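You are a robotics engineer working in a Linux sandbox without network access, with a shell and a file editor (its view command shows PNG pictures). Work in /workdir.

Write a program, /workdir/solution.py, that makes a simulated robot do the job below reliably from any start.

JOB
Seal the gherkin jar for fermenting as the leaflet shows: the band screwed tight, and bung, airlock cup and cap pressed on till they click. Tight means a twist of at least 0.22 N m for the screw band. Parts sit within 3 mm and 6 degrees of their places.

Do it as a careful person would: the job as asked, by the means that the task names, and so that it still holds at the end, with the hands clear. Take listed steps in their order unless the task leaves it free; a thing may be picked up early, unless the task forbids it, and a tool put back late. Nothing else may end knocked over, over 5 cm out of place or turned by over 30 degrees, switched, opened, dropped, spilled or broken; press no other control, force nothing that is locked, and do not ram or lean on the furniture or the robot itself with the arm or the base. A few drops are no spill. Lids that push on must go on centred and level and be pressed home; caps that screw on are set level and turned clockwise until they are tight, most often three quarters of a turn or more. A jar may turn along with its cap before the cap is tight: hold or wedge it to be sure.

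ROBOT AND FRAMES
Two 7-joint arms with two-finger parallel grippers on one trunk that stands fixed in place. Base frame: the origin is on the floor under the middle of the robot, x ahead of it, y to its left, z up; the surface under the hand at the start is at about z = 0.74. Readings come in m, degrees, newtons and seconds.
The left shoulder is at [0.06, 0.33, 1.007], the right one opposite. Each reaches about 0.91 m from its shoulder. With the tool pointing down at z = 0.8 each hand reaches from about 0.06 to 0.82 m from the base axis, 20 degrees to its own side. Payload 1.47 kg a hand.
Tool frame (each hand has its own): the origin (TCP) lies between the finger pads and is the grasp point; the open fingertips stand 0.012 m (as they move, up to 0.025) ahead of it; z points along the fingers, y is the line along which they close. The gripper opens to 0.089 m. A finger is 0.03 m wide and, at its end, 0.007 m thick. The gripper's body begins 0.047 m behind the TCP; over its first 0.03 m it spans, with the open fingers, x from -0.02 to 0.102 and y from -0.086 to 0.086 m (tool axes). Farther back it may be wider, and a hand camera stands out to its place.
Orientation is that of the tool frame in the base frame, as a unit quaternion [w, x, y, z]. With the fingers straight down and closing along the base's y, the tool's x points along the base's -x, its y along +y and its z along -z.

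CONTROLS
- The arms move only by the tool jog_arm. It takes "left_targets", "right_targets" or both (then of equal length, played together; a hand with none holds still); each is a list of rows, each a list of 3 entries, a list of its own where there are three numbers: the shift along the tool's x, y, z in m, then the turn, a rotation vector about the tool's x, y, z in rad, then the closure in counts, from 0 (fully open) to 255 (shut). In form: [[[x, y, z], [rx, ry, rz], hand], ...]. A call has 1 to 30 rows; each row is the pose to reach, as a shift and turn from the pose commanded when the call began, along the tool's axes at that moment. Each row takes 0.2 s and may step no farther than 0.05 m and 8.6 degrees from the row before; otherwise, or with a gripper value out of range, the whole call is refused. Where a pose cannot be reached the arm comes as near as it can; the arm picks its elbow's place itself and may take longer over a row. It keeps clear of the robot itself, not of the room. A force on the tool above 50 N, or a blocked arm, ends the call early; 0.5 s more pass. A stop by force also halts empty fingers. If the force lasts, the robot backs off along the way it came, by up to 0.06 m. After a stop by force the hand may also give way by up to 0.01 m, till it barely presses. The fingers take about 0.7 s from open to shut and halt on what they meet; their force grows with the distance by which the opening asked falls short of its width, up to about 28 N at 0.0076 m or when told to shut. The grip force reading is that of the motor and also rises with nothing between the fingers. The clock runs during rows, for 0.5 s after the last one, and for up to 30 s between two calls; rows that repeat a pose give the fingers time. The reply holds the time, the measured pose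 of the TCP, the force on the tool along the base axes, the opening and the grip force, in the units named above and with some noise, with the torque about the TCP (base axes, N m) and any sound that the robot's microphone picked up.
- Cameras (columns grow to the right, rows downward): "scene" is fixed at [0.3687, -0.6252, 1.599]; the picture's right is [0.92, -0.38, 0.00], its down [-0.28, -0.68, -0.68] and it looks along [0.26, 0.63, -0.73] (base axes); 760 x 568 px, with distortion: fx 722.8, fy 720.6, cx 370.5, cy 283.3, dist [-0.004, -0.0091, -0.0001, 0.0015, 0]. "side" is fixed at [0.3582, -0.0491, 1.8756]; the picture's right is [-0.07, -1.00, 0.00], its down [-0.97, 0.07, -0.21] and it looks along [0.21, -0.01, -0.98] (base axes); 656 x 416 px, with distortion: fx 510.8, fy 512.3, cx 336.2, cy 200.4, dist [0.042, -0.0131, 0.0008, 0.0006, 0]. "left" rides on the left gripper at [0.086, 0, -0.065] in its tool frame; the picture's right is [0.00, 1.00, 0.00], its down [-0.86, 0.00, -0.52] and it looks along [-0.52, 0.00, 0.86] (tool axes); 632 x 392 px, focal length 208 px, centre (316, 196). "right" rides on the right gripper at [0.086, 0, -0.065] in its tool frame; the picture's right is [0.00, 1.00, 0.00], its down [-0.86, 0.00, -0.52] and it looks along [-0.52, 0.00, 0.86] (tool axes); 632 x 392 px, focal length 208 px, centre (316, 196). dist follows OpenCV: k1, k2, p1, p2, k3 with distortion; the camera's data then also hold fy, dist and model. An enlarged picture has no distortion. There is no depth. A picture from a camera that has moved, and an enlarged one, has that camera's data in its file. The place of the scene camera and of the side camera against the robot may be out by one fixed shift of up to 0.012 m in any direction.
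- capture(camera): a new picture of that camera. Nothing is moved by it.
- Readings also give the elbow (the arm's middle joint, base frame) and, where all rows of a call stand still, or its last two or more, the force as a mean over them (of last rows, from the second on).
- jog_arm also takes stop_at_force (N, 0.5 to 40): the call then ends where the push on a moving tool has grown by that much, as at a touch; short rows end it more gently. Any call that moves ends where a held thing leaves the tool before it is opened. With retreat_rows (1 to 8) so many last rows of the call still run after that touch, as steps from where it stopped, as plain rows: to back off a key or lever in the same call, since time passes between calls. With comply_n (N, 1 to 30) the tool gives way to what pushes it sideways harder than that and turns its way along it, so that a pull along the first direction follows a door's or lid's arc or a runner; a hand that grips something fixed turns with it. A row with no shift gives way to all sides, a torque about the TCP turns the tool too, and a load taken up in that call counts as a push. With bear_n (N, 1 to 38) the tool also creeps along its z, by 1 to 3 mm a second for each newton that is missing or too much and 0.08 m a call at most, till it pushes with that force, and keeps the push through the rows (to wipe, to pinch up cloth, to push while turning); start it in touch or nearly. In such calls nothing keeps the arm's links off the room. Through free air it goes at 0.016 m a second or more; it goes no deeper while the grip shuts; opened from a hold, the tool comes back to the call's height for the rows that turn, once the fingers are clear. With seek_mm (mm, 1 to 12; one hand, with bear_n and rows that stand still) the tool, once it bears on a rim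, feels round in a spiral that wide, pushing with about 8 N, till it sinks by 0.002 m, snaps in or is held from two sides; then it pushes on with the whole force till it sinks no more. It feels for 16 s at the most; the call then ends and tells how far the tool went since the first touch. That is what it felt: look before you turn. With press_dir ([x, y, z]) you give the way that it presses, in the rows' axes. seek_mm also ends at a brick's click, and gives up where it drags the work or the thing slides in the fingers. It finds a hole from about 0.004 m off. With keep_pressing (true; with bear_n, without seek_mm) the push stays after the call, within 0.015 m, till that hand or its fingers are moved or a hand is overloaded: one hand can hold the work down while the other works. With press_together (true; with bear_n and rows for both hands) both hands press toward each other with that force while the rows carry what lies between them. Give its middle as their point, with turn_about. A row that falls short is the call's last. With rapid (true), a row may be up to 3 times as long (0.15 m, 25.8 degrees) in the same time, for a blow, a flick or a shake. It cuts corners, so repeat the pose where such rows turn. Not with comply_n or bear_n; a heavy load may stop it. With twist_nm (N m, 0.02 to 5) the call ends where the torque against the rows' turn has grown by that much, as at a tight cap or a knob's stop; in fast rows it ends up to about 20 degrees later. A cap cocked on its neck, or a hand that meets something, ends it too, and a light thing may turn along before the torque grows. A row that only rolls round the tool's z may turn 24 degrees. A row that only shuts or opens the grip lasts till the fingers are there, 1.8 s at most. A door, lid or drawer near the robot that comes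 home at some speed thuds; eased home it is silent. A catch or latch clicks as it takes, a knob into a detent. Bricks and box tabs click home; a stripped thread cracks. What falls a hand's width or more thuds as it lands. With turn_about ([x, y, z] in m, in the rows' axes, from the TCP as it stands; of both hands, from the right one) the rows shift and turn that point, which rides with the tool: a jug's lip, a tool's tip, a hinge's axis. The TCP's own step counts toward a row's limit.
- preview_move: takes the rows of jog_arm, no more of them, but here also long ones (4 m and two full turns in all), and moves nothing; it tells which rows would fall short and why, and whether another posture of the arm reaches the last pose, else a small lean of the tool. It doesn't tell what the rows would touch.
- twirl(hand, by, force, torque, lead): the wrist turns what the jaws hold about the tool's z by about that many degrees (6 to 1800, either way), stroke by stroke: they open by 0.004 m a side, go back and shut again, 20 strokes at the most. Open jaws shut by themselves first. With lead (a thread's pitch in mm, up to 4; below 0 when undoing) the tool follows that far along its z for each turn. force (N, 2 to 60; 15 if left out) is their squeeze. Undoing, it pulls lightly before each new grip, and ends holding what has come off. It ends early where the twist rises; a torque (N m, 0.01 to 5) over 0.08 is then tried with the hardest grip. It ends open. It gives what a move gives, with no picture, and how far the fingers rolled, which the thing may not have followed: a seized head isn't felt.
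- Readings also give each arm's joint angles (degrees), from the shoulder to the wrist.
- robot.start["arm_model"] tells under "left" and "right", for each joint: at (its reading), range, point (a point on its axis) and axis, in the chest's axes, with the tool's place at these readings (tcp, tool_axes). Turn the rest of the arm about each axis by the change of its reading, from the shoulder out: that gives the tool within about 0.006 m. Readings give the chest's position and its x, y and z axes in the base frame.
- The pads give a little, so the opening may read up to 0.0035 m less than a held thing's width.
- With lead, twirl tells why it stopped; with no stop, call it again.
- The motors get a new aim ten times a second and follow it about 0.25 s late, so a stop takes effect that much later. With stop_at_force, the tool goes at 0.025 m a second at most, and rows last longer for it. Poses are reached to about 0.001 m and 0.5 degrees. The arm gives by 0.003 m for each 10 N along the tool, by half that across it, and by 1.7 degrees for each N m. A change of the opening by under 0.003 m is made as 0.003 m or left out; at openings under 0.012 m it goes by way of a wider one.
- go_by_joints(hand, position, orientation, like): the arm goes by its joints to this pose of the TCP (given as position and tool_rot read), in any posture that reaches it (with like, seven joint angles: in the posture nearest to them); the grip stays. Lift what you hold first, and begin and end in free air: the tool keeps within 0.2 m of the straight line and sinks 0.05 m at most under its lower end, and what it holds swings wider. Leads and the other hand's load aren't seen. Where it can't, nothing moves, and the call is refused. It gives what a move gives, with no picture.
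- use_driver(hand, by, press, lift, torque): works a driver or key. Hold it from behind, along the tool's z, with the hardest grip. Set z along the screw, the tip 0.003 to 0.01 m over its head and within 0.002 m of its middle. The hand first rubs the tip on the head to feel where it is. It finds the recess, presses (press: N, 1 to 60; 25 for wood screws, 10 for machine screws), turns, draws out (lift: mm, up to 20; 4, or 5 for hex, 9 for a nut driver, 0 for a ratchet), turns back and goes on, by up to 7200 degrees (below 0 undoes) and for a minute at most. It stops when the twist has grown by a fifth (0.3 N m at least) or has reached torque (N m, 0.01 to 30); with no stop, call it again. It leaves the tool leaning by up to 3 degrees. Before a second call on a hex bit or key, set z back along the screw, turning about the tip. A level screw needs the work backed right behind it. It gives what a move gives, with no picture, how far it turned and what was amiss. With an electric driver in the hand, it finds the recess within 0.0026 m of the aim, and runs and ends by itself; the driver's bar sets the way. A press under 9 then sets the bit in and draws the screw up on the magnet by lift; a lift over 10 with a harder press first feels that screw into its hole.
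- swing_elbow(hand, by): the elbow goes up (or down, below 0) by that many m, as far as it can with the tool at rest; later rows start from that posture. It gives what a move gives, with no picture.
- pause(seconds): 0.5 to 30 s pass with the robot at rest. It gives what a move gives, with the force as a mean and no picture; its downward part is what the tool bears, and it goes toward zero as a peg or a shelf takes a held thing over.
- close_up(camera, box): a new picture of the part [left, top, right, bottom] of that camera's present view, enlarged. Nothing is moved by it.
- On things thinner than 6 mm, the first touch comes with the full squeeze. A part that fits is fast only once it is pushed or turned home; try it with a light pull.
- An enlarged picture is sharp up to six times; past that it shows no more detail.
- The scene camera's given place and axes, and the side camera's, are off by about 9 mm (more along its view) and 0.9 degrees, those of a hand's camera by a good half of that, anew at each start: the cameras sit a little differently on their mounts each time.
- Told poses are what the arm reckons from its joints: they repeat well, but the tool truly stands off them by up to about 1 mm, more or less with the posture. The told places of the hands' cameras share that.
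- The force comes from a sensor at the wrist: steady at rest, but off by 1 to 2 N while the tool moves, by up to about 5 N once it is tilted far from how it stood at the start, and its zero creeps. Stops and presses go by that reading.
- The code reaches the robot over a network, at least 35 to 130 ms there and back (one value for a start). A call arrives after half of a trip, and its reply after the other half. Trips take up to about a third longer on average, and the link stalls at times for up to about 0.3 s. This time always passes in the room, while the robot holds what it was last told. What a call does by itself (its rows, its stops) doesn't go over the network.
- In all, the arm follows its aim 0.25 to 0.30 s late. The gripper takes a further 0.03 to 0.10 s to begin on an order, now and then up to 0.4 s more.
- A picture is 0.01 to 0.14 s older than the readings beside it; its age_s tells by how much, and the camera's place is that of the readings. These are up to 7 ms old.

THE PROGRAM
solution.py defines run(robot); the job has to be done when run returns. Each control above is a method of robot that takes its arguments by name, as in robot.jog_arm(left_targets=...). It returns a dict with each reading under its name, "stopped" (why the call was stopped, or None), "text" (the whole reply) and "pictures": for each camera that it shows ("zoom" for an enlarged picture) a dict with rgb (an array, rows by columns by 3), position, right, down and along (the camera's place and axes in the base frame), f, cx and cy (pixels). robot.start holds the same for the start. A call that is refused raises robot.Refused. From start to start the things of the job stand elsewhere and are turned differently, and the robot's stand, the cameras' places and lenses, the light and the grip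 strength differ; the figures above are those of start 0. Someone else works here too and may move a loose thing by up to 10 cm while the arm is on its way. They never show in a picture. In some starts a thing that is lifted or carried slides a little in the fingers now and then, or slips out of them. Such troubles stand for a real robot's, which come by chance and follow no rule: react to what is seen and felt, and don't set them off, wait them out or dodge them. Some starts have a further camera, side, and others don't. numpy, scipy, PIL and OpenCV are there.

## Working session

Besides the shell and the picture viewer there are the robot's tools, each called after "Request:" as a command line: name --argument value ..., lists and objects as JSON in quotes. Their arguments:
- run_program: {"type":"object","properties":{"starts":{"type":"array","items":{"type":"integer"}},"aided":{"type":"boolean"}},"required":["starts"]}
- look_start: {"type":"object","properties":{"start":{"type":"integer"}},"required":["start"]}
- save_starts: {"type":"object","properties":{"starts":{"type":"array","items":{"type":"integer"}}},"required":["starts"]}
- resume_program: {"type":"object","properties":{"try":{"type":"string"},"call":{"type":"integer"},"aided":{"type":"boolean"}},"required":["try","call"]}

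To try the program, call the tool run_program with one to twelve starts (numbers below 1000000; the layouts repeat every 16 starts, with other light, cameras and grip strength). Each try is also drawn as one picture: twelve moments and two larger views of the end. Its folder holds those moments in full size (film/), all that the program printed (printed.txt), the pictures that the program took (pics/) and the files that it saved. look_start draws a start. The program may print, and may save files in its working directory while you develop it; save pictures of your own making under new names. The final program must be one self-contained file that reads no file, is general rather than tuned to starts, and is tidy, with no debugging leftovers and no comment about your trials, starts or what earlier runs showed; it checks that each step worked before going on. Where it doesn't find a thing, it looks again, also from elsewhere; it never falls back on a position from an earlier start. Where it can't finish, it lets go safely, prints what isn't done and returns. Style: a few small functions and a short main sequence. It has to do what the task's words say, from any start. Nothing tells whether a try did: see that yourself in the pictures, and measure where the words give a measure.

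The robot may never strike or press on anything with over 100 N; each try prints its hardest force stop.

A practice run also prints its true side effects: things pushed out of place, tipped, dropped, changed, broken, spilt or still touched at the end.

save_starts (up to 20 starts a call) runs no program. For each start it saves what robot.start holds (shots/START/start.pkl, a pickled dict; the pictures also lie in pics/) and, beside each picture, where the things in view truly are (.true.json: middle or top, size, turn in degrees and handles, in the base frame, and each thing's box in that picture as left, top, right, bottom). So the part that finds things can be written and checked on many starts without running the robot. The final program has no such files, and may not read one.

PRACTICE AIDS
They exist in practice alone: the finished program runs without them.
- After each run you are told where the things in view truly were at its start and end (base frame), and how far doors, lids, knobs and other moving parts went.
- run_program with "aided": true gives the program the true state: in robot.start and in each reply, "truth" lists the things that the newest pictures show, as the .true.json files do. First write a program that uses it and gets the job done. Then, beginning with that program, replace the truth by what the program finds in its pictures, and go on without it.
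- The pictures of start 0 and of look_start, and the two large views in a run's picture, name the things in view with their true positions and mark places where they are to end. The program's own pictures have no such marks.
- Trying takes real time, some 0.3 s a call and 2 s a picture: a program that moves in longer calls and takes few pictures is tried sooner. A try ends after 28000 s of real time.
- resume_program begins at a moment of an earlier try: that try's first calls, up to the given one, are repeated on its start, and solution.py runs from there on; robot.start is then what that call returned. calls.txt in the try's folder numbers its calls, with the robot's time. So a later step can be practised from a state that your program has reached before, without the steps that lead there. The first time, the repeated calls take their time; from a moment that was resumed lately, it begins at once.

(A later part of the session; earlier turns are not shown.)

```bash
cd /workdir && sed -n 420,850p solution.py
```

```text
    def model(view, pose):
        seen = view.shows(apply(pose, points))
        return apply(pose, points[seen]), tangents[seen] @ pose[:3, :3].T
    return model


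def fit_part(names, views, poses, shifts, keep=3, free=np.eye(6), blur=MM):
    starts = scan(part_model(names, 2), views, poses, shifts, blur, keep)
    return max((refine(part_model(names), views, pose, free) for pose in starts), key=lambda fit: fit.score)


def fit_near(names, views, pose, level=False):
    """Fit parts whose pose is known to a few mm; with `level`, their axis is known too."""
    step = 1.5 * MM / extent(names[0])
    tips = span(0 if level else 2 * step, step)
    poses = [turn(pose[:3, :3] @ tip, middle(names[0], pose)) @ pose for tip in lattice(tips, tips, [0])]
    shifts = lattice(span(0.006, MM), span(0.006, MM), span(0.009, MM))
    return fit_part(names, views, poses, shifts, free=SHIFTS if level else np.eye(6), blur=0.7 * MM)


def right_way_round(name, views, fit):
    """This fit of a loose part, or the one end over end if that is clearly better."""
    def merit(fit):
        # The bell's two ends have the same outline, so a visible end counts as open only on good evidence.
        underside_shows = max(unit(middle(name, fit.pose) - origin(view.pose)) @ axis(fit.pose) for view in views) > 0.4
        return max(fit.score, 0) / (1.45 if name == "bell" and underside_shows else 1)

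    if name == "jar":
        return fit
    other = fit_near([name], views, turn(np.pi * fit.pose[:3, 0], middle(name, fit.pose)) @ fit.pose)
    return other if merit(other) > (1.5 if name in CLEAR else 1.13) * merit(fit) else fit


# ---------------------------------------------------------------- moving an arm

DOWN = turn(np.pi * X)
ARM_LENGTH = 0.638  # the most that is asked from shoulder to wrist
ELBOW_UP = [0, -25, 0, 125, 0, 80, 0]

# Balls that cover the forearm: how far back from the wrist and how far aside, then their radii.
FOREARM = [(-0.06, 0), (0, 0), (0.06, 0), (0.12, 0), *product((0, 0.06), (-0.06, 0.06))]
FOREARM_RADII = [0.055] + [0.07] * 4 + [0.06] * 4

# Edges of a finger that its hand's camera sees: both ends in mm (y from the pad, z from the tip), points.
FINGER_EDGES = [((-11, 0.2, -1.3), (9, 0.2, -1.24), 10), ((-14.9, 0.2, -33), (-14.88, 0.2, -6), 14),
                ((15.9, 7.1, -11), (15.9, 7.1, -5), 4), ((14.2, 3, -0.67), (14.2, 6, -0.67), 4),
                ((8, 14.03, -28), (8, 13.85, -15), 6)]


class Trouble(Exception):
    """A step went wrong; the message says how."""


class Arm:
    def __init__(self, robot, side):
        self.robot, self.side = robot, side
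        self.sign = 1 if side == "left" else -1
        self.shoulder = np.array([0.06, 0.33 * self.sign, 1.007])
        self.rest = shift([0.35, 0.43 * self.sign, 1.08]) @ DOWN
        self.mount, self.closure, self.clicks, self.load = CAMERA_MOUNT, 0, 0, ()
        self.update()

    def call(self, control, **arguments):
        try:
            return getattr(self.robot, control)(**arguments)
        except self.robot.Refused as refusal:
            raise Trouble(f"{control} was refused ({refusal})") from None

    def read(self, reply):
        keys = "position", "tool_rot", "ft_torque", "finger_gap", "gripper_force", "joint angles"
        position, rotation, self.torque, self.gap, self.squeeze, self.joints = (
            np.array(reply[f"{self.side}_{key}"]) for key in keys)
        self.pose = shift(position) @ turn(Rotation.from_quat(np.roll(rotation, -1)).as_rotvec())
        self.text, self.stopped = reply["text"], reply["stopped"]
        self.clicks += len(re.findall("heard.*(snap|click)", self.text))

    def update(self):
        self.read(self.call("pause", seconds=0.5))

    def rows(self, poses):
        """Poses as rows for this hand, reckoned from where it now stands."""
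        steps = [inverse(self.pose) @ pose for pose in poses]
        rows = [[origin(step).tolist(), turn_vector(step).tolist(), self.closure] for step in steps]
        return {f"{self.side}_targets": rows}

    def jog(self, poses, **options):
        self.read(self.call("jog_arm", **self.rows(poses), **options))
        if "out of reach" in self.text:
            raise Trouble(f"the {self.side} arm fell short")

    def bearing(self, point):
        return np.arctan2(point[1] - self.shoulder[1], point[0] - self.shoulder[0])

    def facing(self, point):
        """The frame at that point with x away from the shoulder and z up."""
        return shift(point) @ turn(self.bearing(point) * Z)

    def lean_and_twist(self, pose):
        """The tool's lean from straight down, and its twist from where the last joint reads zero."""
        lean, bearing = swing(-Z, axis(pose)), self.bearing(origin(pose))
        ahead = turn(-lean)[:3, :3] @ pose[:3, 0]
        return lean, (np.arctan2(ahead[1], ahead[0]) - bearing + np.pi) % (2 * np.pi) - np.pi, bearing

    def wrist(self, pose):
        flange = origin(pose) - 0.247 * axis(pose)
        return flange - 0.076 * unit(np.cross(axis(pose), np.cross(flange - self.shoulder, axis(pose))))

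    def forearm(self, pose):
        """Middles of balls that cover the flange, the forearm and the housing on either side of the wrist."""
        wrist = self.wrist(pose)
        back = unit(self.shoulder - wrist)
        aside = unit(np.cross(back, axis(pose)))
        return np.r_[[origin(pose) - 0.2 * axis(pose)], wrist + np.array(FOREARM) @ [back, aside]]

    def spans(self, pose):
        return norm(self.wrist(pose) - self.shoulder) < ARM_LENGTH

    def leaned(self, pose):
        """The pose, with the tool leaning outward as much as the arm needs to get there."""
        across = np.cross(unit((origin(pose) - self.shoulder) * [1, 1, 0]), Z)
        poses = [turn(lean * DEG * across, origin(pose)) @ pose for lean in range(0, 61, 3)]
        return next(filter(self.spans, poses), poses[-1])

    def path(self, start, end, step=0.04):
        """Poses from one to the other, turning the way round that the wrist allows."""
        ends = []
        for pose in (start, end):
            lean, twist, bearing = self.lean_and_twist(pose)
            ends.append(np.r_[origin(pose), lean, twist + bearing])
        change = ends[1] - ends[0]
        count = int(max(norm(change[:3]) / step, (norm(change[3:6]) + abs(change[6])) / 0.145)) + 1
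        return [shift(v[:3]) @ turn(v[3:6]) @ turn(v[6] * Z) @ DOWN for v in np.linspace(*ends, count + 1)[1:]]

    def route(self, stops, step=0.04):
        return [pose for start, end in zip(stops, stops[1:]) for pose in self.path(start, end, step)]

    def can_move(self, *targets):
        poses = self.route([self.pose, *targets])
        stops = [k for k, pose in enumerate(poses) if any(np.allclose(pose, target, atol=1e-5) for target in targets)]
        chosen = np.union1d(stops, np.linspace(0, len(poses) - 1, 30 - len(stops)).astype(int))
        return "every row is in reach" in self.call("preview_move", **self.rows([poses[k] for k in chosen]))["text"]

    def move(self, *targets, step=0.04):
        """Go through free air by way of these poses."""
        poses = self.route([self.pose, *targets], step)
        for first in range(0, len(poses), 30):
            self.jog(poses[first:first + 30])
            if self.stopped:
                raise Trouble(f"the {self.side} arm was {self.stopped}")

    def settle(self, target):
        """Go to a pose and take out what error is left."""
        for _ in range(4):
            self.move(target, step=0.02)
            if norm(origin(self.pose) - origin(target)) < 0.25 * MM:
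                return

    def touch(self, target, force=3, step=3 * MM):
        """Creep toward a pose; tells whether something was met on the way."""
        step = max(step, norm(origin(target) - origin(self.pose)) / 29)
        self.jog(self.path(self.pose, target, step), stop_at_force=force)
        if self.load and not self.is_holding():
            raise Trouble(f"the {self.side} hand lost what it held")
        return self.stopped is not None

    def press(self, force, rows=10, **options):
        """Push down, then ease off. The arm gives way outward under a load, so the push leans inward."""
        down = (unit(-Z - 0.13 * self.facing(origin(self.pose))[:3, 0]) @ self.pose[:3, :3]).tolist()
        self.jog([self.pose] * rows, bear_n=force, press_dir=down, **options)
        if not self.stopped:
            self.jog([self.pose] * 6, bear_n=1, press_dir=down)

    def grip(self, gap):
        self.closure = int(np.clip(round((89.8 - gap / MM) / 0.355), 0, 255))
        self.jog([self.pose] * 2)

    def is_holding(self):
        return self.squeeze > 2.5 and self.gap > 0.6 * MM

    def is_twisted(self):
        """Whether the wrist is bent back or turned over, from where the arm runs into its joints' limits."""
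        return self.joints[5] < 10 or abs(self.joints[4]) > 125

    def home(self):
        """Go by the joints to the rest pose with the elbow up; if that is refused, lean the tool and ask again."""
        orientation = np.roll(Rotation.from_matrix(self.rest[:3, :3]).as_quat(), 1)
        for lean in (20, 40, 60, 0):
            with suppress(Trouble):
                return self.read(self.call("go_by_joints", hand=self.side, position=origin(self.rest).tolist(),
                                           orientation=orientation.tolist(), like=ELBOW_UP))
            with suppress(Trouble):
                self.move(self.rest @ turn(lean * DEG * Y))

    def view(self, hand):
        return View(hand, self.mount, float(self.gap), self.load)

    def picture(self, box=None):
        if box is None:
            picture = self.call("capture", camera=self.side)["pictures"][self.side]
        else:
            picture = self.call("close_up", camera=self.side, box=[float(edge) for edge in box])["pictures"]["zoom"]
        camera = Rotation.from_matrix(np.c_[picture["right"], picture["down"], picture["along"]])
        view = self.view(shift(origin(self.pose)) @ turn(camera.as_rotvec()) @ turn(-turn_vector(CAMERA_MOUNT)))
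        view.rgb = picture["rgb"].astype(np.float32)
        view.f, view.centre = picture["f"], np.r_[picture["cx"], picture["cy"]] - 0.5
        return view

    def look(self, point, radius):
        """An enlarged view of the ball of that radius about the point."""
        x, y, depth = apply(inverse(self.pose @ self.mount), point)
        half = FRAME / 2 * np.clip(2 * FOCAL * radius * norm([x, y, depth]) / depth ** 2 / FRAME[1], 1 / 5, 1)
        centre = np.clip(FRAME / 2 + FOCAL * np.array([x, y]) / depth, half, FRAME - half)
        return self.picture([*(centre - half), *(centre + half)])

    def calibrate(self):
        """Find how the hand's camera sits on its mount, from its view of the fingers against the table."""
        for place in ([0.37, 0.3, 1.05], [0.35, 0.4, 1.0], [0.4, 0.2, 1.05]):
            self.move(shift(np.multiply(place, [1, self.sign, 1])) @ DOWN @ turn(48 * DEG * Y))
            views = []
            for gap in (17, 37, 58, 90):
                self.grip(gap * MM)
                views.append(self.picture([180, 190, 452, 359]).from_hand())
            start, = scan(finger_model, views, [np.eye(4)], lattice(*[span(17 * MM, MM)] * 3), MM, 1)
            fit = refine(finger_model, views, start, widths=(6, 6, 4, 4, 3, 2, 1.5, 1, 1, 1))
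            if fit.share > 0.75:
                self.mount = inverse(fit.pose) @ self.mount
                return
        raise Trouble(f"the {self.side} camera doesn't show the fingers")


def finger_model(view, pose):
    points, tangents = [], []
    for (first, last, count), mirror in product(FINGER_EDGES, ([1, 1, 1], [1, -1, 1])):
        points.extend((np.linspace(first, last, count) * MM + [0, view.gap / 2, fingertip(view.gap)]) * mirror)
        tangents.extend([unit(np.subtract(last, first)) * mirror] * count)
    return apply(pose, points), tangents @ pose[:3, :3].T


# ---------------------------------------------------------------- what is where

PEGS = [(0.035, -0.13, 0.016), (0.035, -0.23, 0.007), (-0.07, -0.13, 0.007)]  # their tops, from the board's middle
BEARINGS = [(-35, 35, -85, 85, -60, 60, 0, -120, 120), (-100, 10, 100, -20, 60, -60)]
SURE, FAIR, LIKELY = 0.62, 0.55, 0.42  # share of a part's edges: ends a search, will do, confirms what is expected

# Mean and spread of log(red / green), log(green / blue) and log(brightness), taking the board as grey.
COLOURS = {
    "jar": [(0, 0.52, -0.94), (0.08, 0.15, 0.3)],
    "weight": [(-0.25, -0.17, -0.33), (0.1, 0.08, 0.3)],
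    "seal": [(0.95, 0.2, -0.5), (0.3, 0.18, 0.4)],
    "lid": [(0.05, -0.02, 0.37), (0.06, 0.06, 0.14)],
    "band": [(0.3, 0.68, -0.4), (0.12, 0.16, 0.45)],
    "bung": [(0.06, 0, -1.35), (0.1, 0.1, 0.35)],
    "cup": [(-0.09, -0.13, -0.17), (0.05, 0.05, 0.25)],
    "bell": [(0.38, 1.2, -0.5), (0.15, 0.25, 0.5)],
    "cap": [(0.98, 0.06, -0.37), (0.3, 0.18, 0.4)],
}


class Scene:
    """The arms, and the poses of the things as they were last seen."""

    def __init__(self, robot):
        self.arms = [Arm(robot, "right"), Arm(robot, "left")]
        self.board = self.leaflet = self.carried = None
        self.poses, self.stack, self.overviews, self.tries = {}, ["jar"], [], Counter()

    def arms_for(self, point):
        return sorted(self.arms, key=lambda arm: norm(point - arm.shoulder))

    def seat(self, name):
        return self.poses["jar"] @ shift(Z * KINDS[name].seat * MM)

    def centre_on(self, point):
        """Take the jar to stand upright on the board under this point."""
        self.poses["jar"] = shift([*point[:2], BOARD])

    def is_over_jar(self, name, pose):
        """Whether a part at that pose is in the jar's neck or on top of it."""
        offset = middle(name, pose) - origin(self.poses["jar"])
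        return norm(offset[:2]) < 0.045 and offset[2] > 0.11

    def group(self, name):
        """The part, and those that are looked for together with it."""
        if name == "jar":
            return [part for part in self.stack if part != "weight"]
        return [name, "band"] if name == "lid" and "band" in self.stack else [name]

    def top(self):
        return BOARD + max(KINDS[name].seat * MM + size(name)[1] for name in self.stack)

    def from_shoulders(self, points):
        """Level distances to the nearer and to the farther shoulder."""
        return np.sort([norm((points - arm.shoulder)[..., :2]) for arm in self.arms], 0)

    def from_board(self, points):
        """How far points are outside the board's outline."""
        return box_distance(apply(inverse(self.board), points), (-0.13, -0.3, -9), (0.13, 0.3, 9))

    def from_leaflet(self, points):
        return box_distance(apply(inverse(self.leaflet), points), (-0.155, -0.22, -0.3), (0.16, 0.22, 0.003))

    def from_things(self, points, but=None):
        """How far points are from the things that stand on the table and the board."""
        on_board = apply(inverse(self.board), points)
        pegs = [box_distance(on_board - peg, (-0.011, -0.011, -0.02), (0.011, 0.011, 0)) for peg in PEGS]
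        parts = [part_distance(name, apply(inverse(self.seat(name)), points)) if name in self.stack
                 else part_distance(name, apply(inverse(pose), points)) - 3 * MM
                 for name, pose in self.poses.items() if name not in (self.stack if but == "jar" else [but])]
        return np.min([*pegs, *parts, self.from_leaflet(points)], 0)

    def from_all(self, points, but=None):
        board = box_distance(apply(inverse(self.board), points), (-0.133, -0.303, -1), (0.133, 0.303, 0))
        return np.min([self.from_things(points, but), board, points[..., 2] - TABLE], 0)

    def aloft(self, arm, hand, over=0.1):
        """The pose over this one from which the hand can travel over everything."""
        hover = backed(hand)
        return arm.leaned(raised(hover, max(self.top() + over - hover[2, 3], 0)))

    def lift(self, arm):
        if arm.pose[2, 3] < self.top() + 0.06:
            arm.move(arm.leaned(backed(arm.pose)), self.aloft(arm, arm.pose), step=0.02)

    def park(self, arm):
        """Lift a hand clear of things and take it to its rest, which also untwists the arm."""
        if arm.is_twisted() or norm(origin(arm.pose) - origin(arm.rest)) > 0.01:
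            with suppress(Trouble):
                self.lift(arm)
            with suppress(Trouble):
                arm.move(arm.rest)
            arm.home()

    def use(self, arm):
        """Make room for this arm, and untwist it."""
        for other in self.arms:
            if other is not arm or arm.is_twisted():
                self.park(other)


def look_around(scene):
    """Take wide views of the table from both hands."""
    scene.overviews = []
    for arm in scene.arms:
        scene.use(arm)
        for x, y in ((0.5, 0.1), (0.68, 0.28), (0.46, 0.32)):
            arm.move(shift([x, y * arm.sign, 1.07]) @ DOWN @ turn(40 * DEG * Y))
            scene.overviews.append(arm.picture())


def find_sheet(views, length, width, guess):
    """Find a rectangle of known height and slope anywhere on the table."""
    model = sheet_model(length, width)
    poses = [shift(y * Y) @ turn(yaw * Z, origin(guess)) @ guess
             for y, yaw in product(span(0.5, 0.1), span(15 * DEG, 3 * DEG))]
    starts = scan(model, views, poses, lattice(span(0.16, 0.008), span(0.05, 0.008), [0]), 0.008, 10)
    fits = [refine(model, views, start, UPRIGHT, widths=(6, 4, 3, 2, 1.5, 1, 1)) for start in starts]
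    return max(fits, key=lambda fit: fit.score).pose


def colours_at(view, points):
    return cv2.remap(view.rgb, view.project(points).astype(np.float32), None, cv2.INTER_LINEAR)


def likely_places(scene, name):
    """Where the wide views show the colour of a part, the likeliest first."""
    xs, ys = span(0.33, 0.003), span(0.57, 0.003)
    grid = apply(scene.board, lattice(xs, ys, [0.055 if name == "jar" else 0.008])).reshape(len(xs), len(ys), 3)
    board = apply(scene.board, lattice(span(0.12, 0.01), span(0.29, 0.01), [0]))[None]
    mean, spread = COLOURS[name]
    likeness = np.zeros(grid.shape[:2])
    for view in scene.overviews:
        grey = np.median(colours_at(view, board)[view.shows(board)], 0)
        tint = np.log((colours_at(view, grid) / grey + 0.05) / 1.05) @ [[1, 0, 1 / 3], [-1, 1, 1 / 3], [0, -1, 1 / 3]]
        likeness += np.exp(-norm((tint - mean) / spread) ** 2 / 2) * view.shows(grid)
    likeness *= (scene.from_leaflet(grid) > 0) & (scene.from_shoulders(grid)[0] < 0.92)
    likeness = ndimage.gaussian_filter(likeness, 0.8 * size(name)[0] / 0.003)
    peaks = (likeness == ndimage.maximum_filter(likeness, 9)) & (likeness > 0.15 * likeness.max())
    taken = [middle(other, pose) for other, pose in scene.poses.items() if other not in scene.stack]
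    places = grid[peaks][np.argsort(-likeness[peaks])]
    return [place for place in places if all(norm((place - point)[:2]) > 0.025 for point in taken)][:4]


def view_pair(scene, name, point, bearings):
    """Two enlarged views of a place from above, from the first bearings that nothing stands in the way of."""
    arm = scene.arms_for(point)[0]
    scene.use(arm)
    facing = arm.facing([*point[:2], max(1.06, point[2] + 0.12)])
    tool = DOWN @ turn(40 * DEG * Y)
    poses = [arm.leaned(facing @ shift(apply(turn(bearing * DEG * Z), -0.15 * X)) @ tool) for bearing in bearings]
    poses.sort(key=lambda pose: not arm.spans(pose) or scene.from_things(
        np.linspace(point, origin(pose @ arm.mount), 40)[4:], name).min() < size(name)[0])
    views = []
    for pose in poses[:2]:
        arm.move(pose)
        views.append(arm.look(point, extent(name) + 0.02))
    return views


def ways_to_lie(name, point):
    """Poses of a part with its widest place at a point, for all directions of its axis."""
    widest = np.mean([z for r, z in PROFILES[name] if r * MM >= size(name)[0]]) * MM
    poses = []
    for tip in np.arange(0, 21, 5) * DEG if name == "jar" else np.arange(0, 181, 15) * DEG:
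        count = int(np.sin(tip) * max(24, extent(name) / 1.4 / MM)) + 1
        for bearing in np.linspace(0, 2 * np.pi, count, endpoint=False):
            poses.append(shift(point) @ turn(bearing * Z) @ turn(tip * Y) @ shift(-Z * widest))
    return poses


def inspect(scene, name, point, bearings):
    views = view_pair(scene, name, point, bearings)
    shifts = lattice(span(0.018, 0.003), span(0.018, 0.003), span(0.018, 0.003))
    rough = fit_part(scene.group(name), views, ways_to_lie(name, point), shifts, keep=8, blur=1.5 * MM)
    return right_way_round(name, views, fit_near(scene.group(name), views, rough.pose))


def sightings(scene, name, known):
    """Fits of a part where it was last seen, where the wide views hint and on the jar; then again from elsewhere."""
    for again, bearings in enumerate(BEARINGS):
        if known is not None:
            views = view_pair(scene, name, middle(name, known), bearings)
            yield right_way_round(name, views, fit_near(scene.group(name), views, known))
        if again or known is not None:
            look_around(scene)
        for place in likely_places(scene, name) + ([] if name == "jar" else [middle(name, scene.seat(name))]):
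            yield inspect(scene, name, place, bearings)


def evidence(scene, name, fit):
    """A fit's share of edges, given that clear things show fewer and that rims on the jar pass for some."""
    return fit.share + (CLEAR[name] if name in CLEAR else -0.1 * scene.is_over_jar(name, fit.pose))
```

```bash
cd /workdir && sed -n 850,1250p solution.py
```

```text
    return fit.share + (CLEAR[name] if name in CLEAR else -0.1 * scene.is_over_jar(name, fit.pose))


def find(scene, name):
    best, pose = FAIR, None
    for fit in sightings(scene, name, scene.poses.pop(name, None)):
        if evidence(scene, name, fit) > best:
            best, pose = evidence(scene, name, fit), fit.pose
        if best > SURE:
            break
    if pose is None:
        raise Trouble(f"the {name} is nowhere to be seen")
    scene.poses[name] = pose


def survey(scene):
    for arm in scene.arms:
        arm.home()
    for arm in scene.arms:
        arm.calibrate()
    look_around(scene)
    scene.board = find_sheet(scene.overviews, 0.26, 0.6, shift([0.66, 0, BOARD]))
    scene.leaflet = find_sheet(scene.overviews, 0.297, 0.42, shift([0.9, 0, 0.876]) @ turn(-60 * DEG * Y))
    find(scene, "jar")
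    for name in ("cap", "bell", "bung", "cup", "weight", "seal", "band", "lid"):
        with suppress(Trouble):  # It is looked for again when its turn comes.
            find(scene, name)


# ---------------------------------------------------------------- choosing a grasp

SPARE = 0.011  # how much wider than a part the jaws open for it
SPINS = [turn(spin * Z) for spin in np.arange(0, 360, 10) * DEG]

# pitch: degrees between the tool and the part's axis. hand: the tool's pose in the part's frame.
Grasp = namedtuple("Grasp", "cost pitch hand width")


@dataclass
class Plan:
    name: str
    arm: Arm
    pitch: int
    width: float  # of the part, between the pads
    hold: np.ndarray  # the part's pose in the tool frame
    take: np.ndarray  # the tool's pose where it takes the part
    put: np.ndarray  # the tool's pose where it leaves it


def pinches(name, width, low, high, aside, from_below):
    """Pitches, depths and poses of the hand with a finger's end or its corner over one of a part's grips."""
    end = shift(Z * low) @ DOWN if from_below else shift(Z * high)
    depths = [depth * MM for depth in (5, 6.5, 8, 9.5, 12, 14, 17, 20, 24, 30, 40) if (depth - 9) * MM < high - low]
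    for pitch in range(0, 91 if from_below else 121, 10):
        reaches = {*(np.interp(pitch, [0, 15, 45, 90], [-15.5, -8, most - 9, most]) * MM for most in (4.5, 9)),
                   min(size(name)[0] - 2.5 * MM, 15.5 * MM) - 31 * MM * max(np.cos(pitch * DEG), 0)}
        for reach, depth, camera_side in product(reaches, depths, (0, np.pi) if pitch or aside else (0,)):
            corner = end @ shift([reach, aside, -depth]) @ DOWN @ turn(pitch * DEG * Y)
            yield pitch, depth, camera_side, corner @ shift([15.5 * MM, 0, -fingertip(width)]) @ turn(camera_side * Z)


def side_grasps(name):
    """Ways to pinch a part across its axis, with enough of it between the pads and room for the hand."""
    for from_below, (width, low, high, aside) in enumerate(np.multiply(GRIPS[name], MM)):
        line, tip = lattice([0], [0], np.arange(low, high, MM / 4)), fingertip(width)
        points = hand_points(width + SPARE)[0]
        for pitch, depth, camera_side, hand in pinches(name, width, low, high, aside, from_below):
            x, _, z = apply(inverse(hand), line).T
            held = (abs(x) < 14.5 * MM) & (z < tip - 1.3 * MM) & (z > tip - 37 * MM)
            if held.sum() >= 14 and part_distance(name, apply(hand, points)).min() > 0.9 * MM:
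                unsure = 3 * max(16 - held.sum() / 4, 0) + (abs(x[held].mean()) + depth / 10) / MM
                yield Grasp(unsure + bool(camera_side) * pitch, 180 - pitch if from_below else pitch, hand, width)


def end_grasps(name):
    """Ways to pinch a part by its two ends, for one that has rolled against something."""
    height = size(name)[1]
    for reach, aside, camera_side in product((7, 3), (0, -7, 7, -12, 12), (0, np.pi)):
        hand = shift(height / 2 * Z) @ turn(90 * DEG * X) @ shift([aside * MM, 0, reach * MM - fingertip(height)])
        yield Grasp(200 + abs(aside), 90, hand @ turn(camera_side * Z), height)


@lru_cache(None)
def grasps(name):
    return [*side_grasps(name), *(end_grasps(name) if name in PARTS else ())]


def room(scene, arm, name, hands, gap, coarse=1):
    """For each pose of the hand, how far it and the forearm stay from everything but the named part."""
    points, margins = hand_points(gap, coarse)
    points = np.array([np.r_[apply(hand, points), arm.forearm(hand)] for hand in hands])
    return (scene.from_all(points, name) - np.r_[margins, FOREARM_RADII]).min(1)


def strain(arm, hand):
    """How awkward a pose is. A tool that points along the forearm flips the wrist, so it had better point outward."""
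    ahead, aside, _ = axis(hand) @ arm.facing(origin(hand))[:3, :3]
    stretch = max(norm(arm.wrist(hand) - arm.shoulder), 0.55)
    in_line = max(ahead - 0.65, 0) + 0.15 * max(-arm.sign * aside - 0.4, 0)
    return abs(arm.lean_and_twist(hand)[1]) + 4 * angle(axis(hand), -Z) + 10 * stretch + 10 * in_line


def approach(scene, arm, name, pose, grasp, gap, margin):
    """The best way round the part's axis to hold it at that pose, or None."""
    hands = [hand for hand in (pose @ spin @ grasp for spin in SPINS)
             if axis(hand @ CAMERA_MOUNT)[2] < -0.3 and abs(hand[2, 1]) < 0.8 and hand[1, 3] * arm.sign > -0.25
             and abs(arm.lean_and_twist(hand)[1]) < 140 * DEG and arm.spans(backed(hand))]
    if not hands:
        return None
    hands = np.array(hands)[room(scene, arm, name, hands, gap, coarse=5) > margin]
    points = hand_points(gap, 5)[0]
    costs = [strain(arm, hand) - 200 * min(scene.from_things(apply(hand, points), name).min(), 0.02) for hand in hands]
    for hand in hands[np.argsort(costs)]:
        way = [hand, *arm.route([hand, backed(hand), scene.aloft(arm, hand)], step=0.02)]
        if arm.spans(way[-1]) and all(room(scene, arm, name, [step], gap)[0] > margin for step in way):
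            return hand
    return None


def ways_to_hold(scene, name, pose, arms, pitches, spare=SPARE):
    """Plans, the easiest first, to take a part at a pose with a pitch within a range, best near its first value."""
    def effort(choice):
        grasp, arm = choice
        failed = 100 * max(scene.tries[name, arm, grasp.pitch] - 1, 0)
        return grasp.cost + 3 * max(abs(grasp.pitch - tilt(pose)) - 35, 0) + abs(grasp.pitch - pitches[0]) + failed

    usable = [grasp for grasp in grasps(name) if abs(grasp.pitch - tilt(pose)) < (95 if name == "jar" else 65)
              and min(pitches) <= grasp.pitch <= max(pitches)]
    for grasp, arm in sorted(product(usable, arms), key=effort):
        hand = approach(scene, arm, name, pose, grasp.hand, grasp.width + spare, 1.4 * MM)
        if hand is not None:
            yield Plan(name, arm, grasp.pitch, grasp.width, inverse(grasp.hand), hand, hand)


def in_reach(scene, plan):
    arm = plan.arm
    scene.use(arm)
    return arm.can_move(scene.aloft(arm, plan.take), plan.take, arm.leaned(raised(plan.put, HOVER)), plan.put)


def plan_move(scene, name, goals, pitches, drop=0):
    """Find an arm and a grasp that take a part from where it lies to one of the goals, or None."""
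    if not goals:
        return None
    for plan in ways_to_hold(scene, name, scene.poses[name], scene.arms_for(origin(goals[0])), pitches):
        for goal in goals:
            put = approach(scene, plan.arm, name, raised(goal, drop), inverse(plan.hold), plan.width, 0.5 * MM)
            if put is not None and in_reach(scene, replace(plan, put=put)):
                scene.tries[name, plan.arm, plan.pitch] += 1
                return replace(plan, put=raised(put, -drop))
    return None


def plan_fitting(scene, name):
    return plan_move(scene, name, [scene.seat(name)], (0, KINDS[name].lean), KINDS[name].drop * MM)


def free_spots(scene, name):
    """A few level places with room around them, near to both arms."""
    spots = lattice(0.55 + span(0.1, 0.01), span(0.3, 0.01), [0])
    edge = scene.from_board(spots)
    spots[:, 2] = np.where(edge < 0, BOARD, TABLE)
    free = np.minimum(scene.from_things(spots + 0.01 * Z, name) - 0.015, abs(edge)) - extent(name)
    from_jar = norm((spots - origin(scene.poses["jar"]))[:, :2])
    far = scene.from_shoulders(spots)[1]
    costs = np.maximum(far, 0.6) - 2 * np.minimum(free, 0.03) - 2 * np.minimum(from_jar, 0.17)
    chosen = []
    for k in np.argsort(costs):
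        if free[k] > 0.003 and all(norm(spots[k] - spot) > 0.07 for spot in chosen):
            chosen.append(spots[k])
    return chosen[:3]


def tipped(pose):
    """Whether a part is rather upright (0), on its side (90) or upside down (180)."""
    return 90 * round(tilt(pose) / 90)


def resting_tips(scene, name):
    """The ways to set a part down, the best first."""
    return [90] if name == "cup" else sorted({0, tipped(scene.poses[name])})


def resting_poses(scene, name, tip):
    """Poses of a part on free spots, tipped away from the robot by that many degrees."""
    radius, height = size(name)
    rest = shift((radius if tip == 90 else height / 2) * Z) @ turn(tip * DEG * Y) @ shift(-height / 2 * Z)
    bearings = (0, 45, -45, 90, -90) if tip == 90 else (0,)
    return [shift(spot) @ turn(bearing * DEG * Z) @ rest for spot in free_spots(scene, name) for bearing in bearings]


def plan_staging(scene, name):
    """A plan that takes a part to a free spot, or None."""
    for tip in resting_tips(scene, name):
        if plan := plan_move(scene, name, resting_poses(scene, name, tip), (tip, tip - 70, tip + 70)):
            return plan
    return None


def meeting(scene, first, second):
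    """The two plans, changed so that the hands meet in front of the robot, or None."""
    giver, taker, back = first.arm, second.arm, shift(-0.07 * Z)
    points, boxes = hand_points(second.width + SPARE)[0], [*hand_boxes(first.width), *hand_boxes(first.width + SPARE)]
    pairings = [pairing for pairing in (second.hold @ spin @ inverse(first.hold) for spin in SPINS)
                if all(box_distance(apply(inverse(pairing), points), *box).min() > 2.5 * MM for box in boxes)]
    for x, lean, bearing, roll in product((0.44, 0.39), (90, 60), (90, 65), (60, 0)) if pairings else ():
        hand = (shift([x, 0, TABLE + 0.125]) @ turn(-taker.sign * bearing * DEG * Z) @ DOWN
                @ turn(lean * DEG * Y) @ turn(-taker.sign * roll * DEG * Z))
        offers = [offer for offer in hand @ pairings
                  if axis(offer)[2] < 0.1 and axis(offer)[0] > -0.2 and offer[0, 0] > -0.1]
        for offer in sorted(offers, key=lambda offer: -offer[:3, 0] @ [1, 0, 0.4]):
            plans = replace(first, put=offer), replace(second, take=hand)
            rooms = [room(scene, arm, first.name, [pose, pose @ back], 0.08, 2)
                     for arm, pose in ((giver, offer), (taker, hand))]
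            if np.min(rooms) > 0.01 and all(in_reach(scene, plan) for plan in plans):
                return plans
    return None


def plan_passing(scene, name):
    """Plans for one hand to take a part from below and for the other to take it over and fit it, or None."""
    kind, pose = KINDS[name], scene.poses[name]
    for giver, taker in permutations(scene.arms_for(origin(pose))):
        fittings = ways_to_hold(scene, name, raised(scene.seat(name), (kind.drop + 1) * MM), [taker], (0, kind.lean), 0)
        seconds = list(islice(fittings, 12))
        for first in islice(ways_to_hold(scene, name, pose, [giver], (180, 90)), 20 * bool(seconds)):
            for second in seconds:
                if plans := meeting(scene, first, second):
                    scene.tries.update((name, plan.arm, plan.pitch) for plan in plans)
                    return plans
    return None


# ---------------------------------------------------------------- taking and leaving a part

Vantage = namedtuple("Vantage", "hand worth direction")


def vantage_points(scene, arm, name, pose):
    """Two poses near the hand's present one that show a part well, and from well apart."""
    def merit(pair):
        a, b = pair
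        return a.worth * b.worth * min(angle(a.direction, b.direction), 30 * DEG)

    hand, gap, spots = arm.pose, round(float(arm.gap), 3), []
    level = turn(np.arctan2(hand[1, 1], hand[0, 1]) * Z)
    for step in apply(level, lattice(span(0.09, 0.045), span(0.09, 0.045), [0])):
        spot = arm.leaned(shift(step) @ hand)
        if not step.any() or room(scene, arm, None, arm.path(hand, spot, 0.03), gap, 2).min() > 4 * MM:
            view = arm.view(spot)
            edges = apply(pose, outline(name, apply(inverse(pose), origin(view.pose)), 4 * MM)[0])
            worth = min(view.shows(edges).mean(), 0.95) ** 2 * (1 - 1.5 * norm(step))
            spots.append(Vantage(spot, worth, unit(origin(view.pose) - middle(name, pose))))
    pairs = sorted(combinations(spots, 2), key=merit, reverse=True)[:12]
    return next(([a.hand, b.hand] for a, b in pairs if arm.can_move(a.hand, hand, b.hand)), [hand])


def close_views(scene, arm, name, pose):
    hand, views = arm.pose, []
    for spot in vantage_points(scene, arm, name, pose):
        arm.move(hand, spot)
        views.append(arm.look(middle(name, pose), extent(name) + 0.01))
    arm.move(hand)
    return views


def sight(scene, arm, name, pose, level=False, loose=False):
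    """Measure a part from close by."""
    views = close_views(scene, arm, name, pose)
    fit = fit_near(scene.group(name), views, pose, level)
    if loose:
        fit = right_way_round(name, views, fit)
    if fit.share < LIKELY:
        raise Trouble(f"the {name} isn't where it should be")
    return fit


def close_on(plan):
    if plan.arm.touch(plan.take) and norm(origin(plan.arm.pose) - origin(plan.take)) > 1.5 * MM:
        raise Trouble(f"the fingers met something on their way to the {plan.name}")
    plan.arm.grip(plan.width - KINDS[plan.name].squeeze * MM)


def grasp(scene, plan):
    """Look at the part from close by, and close the fingers on it."""
    name, arm, pose = plan.name, plan.arm, plan.take @ plan.hold
    scene.use(arm)
    arm.grip(plan.width + SPARE)
    arm.move(scene.aloft(arm, plan.take), backed(plan.take))
    seen = scene.poses[name] = sight(scene, arm, name, pose, level=tilt(pose) < 2, loose=True).pose
    tip = swing(axis(pose), axis(seen))
    if norm(tip) > 12 * DEG:
        raise Trouble(f"the {name} lies otherwise than it seemed")
    plan.take = shift(middle(name, seen) - middle(name, pose)) @ turn(tip, middle(name, pose)) @ plan.take
    arm.settle(backed(plan.take, 0.03))
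    close_on(plan)


def check_hold(plan):
    """Measure how the part sits in the fingers."""
    name, arm = plan.name, plan.arm
    if not arm.is_holding():
        raise Trouble(f"the {name} isn't in the fingers")
    view = arm.look(middle(name, arm.pose @ plan.hold), extent(name) + 0.012).from_hand()
    if name == "bung":  # It is squashed, so its size doesn't tell how far from the camera it is.
        across = unit(np.cross(middle(name, plan.hold) - origin(view.pose), Y))
        free = np.r_[across, 0, 0, 0][None]
        fit = fit_part([name], [view], [plan.hold], np.outer(span(0.006, MM), across), free=free)
    else:
        tips = lattice(span(4 * DEG * (name == "bell"), 4 * DEG), span(20 * DEG, 4 * DEG), [0])
        poses = [turn(tip, 0.02 * Z) @ plan.hold for tip in tips]
        free = np.eye(6) if name in ("seal", "bell") else np.eye(6)[[0, 1, 2, 4]]
        fit = fit_part([name], [view], poses, lattice(span(0.008, MM), [0], span(0.008, MM)), free=free)
    if fit.share < LIKELY:
        raise Trouble(f"the {name} has shifted too far in the fingers")
    plan.hold, arm.load = fit.pose, [bounds(name, fit.pose)]


def take(scene, plan):
    grasp(scene, plan)
    scene.carried = plan
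    plan.arm.move(backed(plan.arm.pose, 0.035), step=0.01)
    check_hold(plan)


def carry(scene, plan, goal):
    """Take the held part to a pose of the tool, no higher over things than it has to be."""
    arm = plan.arm
    if arm.is_twisted():
        arm.move(scene.aloft(arm, arm.pose, over=0.15))
        arm.home()
    way, levels = arm.path(arm.pose, goal, 0.02), np.arange(0.78, 1.2, 0.01)
    corners, floors = lattice(*np.linspace(*bounds(plan.name, plan.hold), 4).T), []
    for pose in way:
        hands = [raised(pose, level - pose[2, 3]) for level in levels]
        load = np.array([apply(hand, corners) for hand in hands])
        free = np.minimum(room(scene, arm, plan.name, hands, plan.width, 3), scene.from_all(load, plan.name).min(1))
        floors.append(levels[free < 0.02].max(initial=0.78) + 0.01)
    heights = ndimage.maximum_filter1d([arm.pose[2, 3], *floors], 3)
    arm.move(*(arm.leaned(raised(pose, height - pose[2, 3])) for pose, height in zip([arm.pose, *way], heights)), goal)


def aim(plan, goal):
    """The tool's pose nearest to the planned one that has the held part at the goal."""
    hand = turn(swing(axis(plan.put @ plan.hold), axis(goal))) @ plan.put
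    return shift(origin(goal) - origin(hand @ plan.hold)) @ hand


def let_go(scene, plan):
    name, arm, hand = plan.name, plan.arm, plan.arm.pose
    if name == "bell":  # Barely open jaws guide it as it slides down.
        arm.grip(plan.width + 0.8 * MM)
    arm.grip(plan.width + (2.5 if name == "weight" else 8) * MM)
    scene.poses[name], scene.carried, arm.load = hand @ plan.hold, None, ()
    arm.move(backed(hand), step=0.01)


def set_down(scene, plan, goal, doubt=0):
    """Carry the held part to a pose on the table and leave it there. It may hang higher or lower by `doubt`."""
    arm = plan.arm
    carry(scene, plan, raised(aim(plan, goal), 0.03 + doubt))
    with suppress(Trouble):
        check_hold(plan)
    hand = aim(plan, goal)
    arm.move(raised(hand, 0.025 + doubt))
    arm.touch(raised(hand, -0.004 - doubt), step=MM)
    let_go(scene, plan)
    arm.move(scene.aloft(arm, hand))


def pass_over(scene, first, second):
    """Take a part with one hand and give it to the other."""
    giver, taker, back = first.arm, second.arm, shift(-0.07 * Z)
    take(scene, first)
    carry(scene, first, first.put)
    check_hold(first)
    giver.settle(aim(first, second.take @ second.hold))
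    taker.grip(second.width + SPARE)
    taker.move(raised(second.take @ back, 0.15), second.take @ back)
    try:
        taker.settle(second.take @ shift(-0.03 * Z))
        close_on(second)
    except Trouble:
        taker.move(second.take @ back)
        raise
    giver.grip(first.width + SPARE)
    scene.carried, giver.load = second, ()
    giver.move(giver.pose @ back, raised(giver.pose @ back, 0.15), step=0.02)
    scene.park(giver)
    check_hold(second)


# ---------------------------------------------------------------- bringing things within reach

def jar_stands(scene):
    return tilt(scene.poses["jar"]) < 6 and scene.from_board(origin(scene.poses["jar"])) < -0.02


def jar_is_handy(scene):
    near, far = scene.from_shoulders(origin(scene.poses["jar"]))
    return jar_stands(scene) and near < 0.647 and far < 0.85
```

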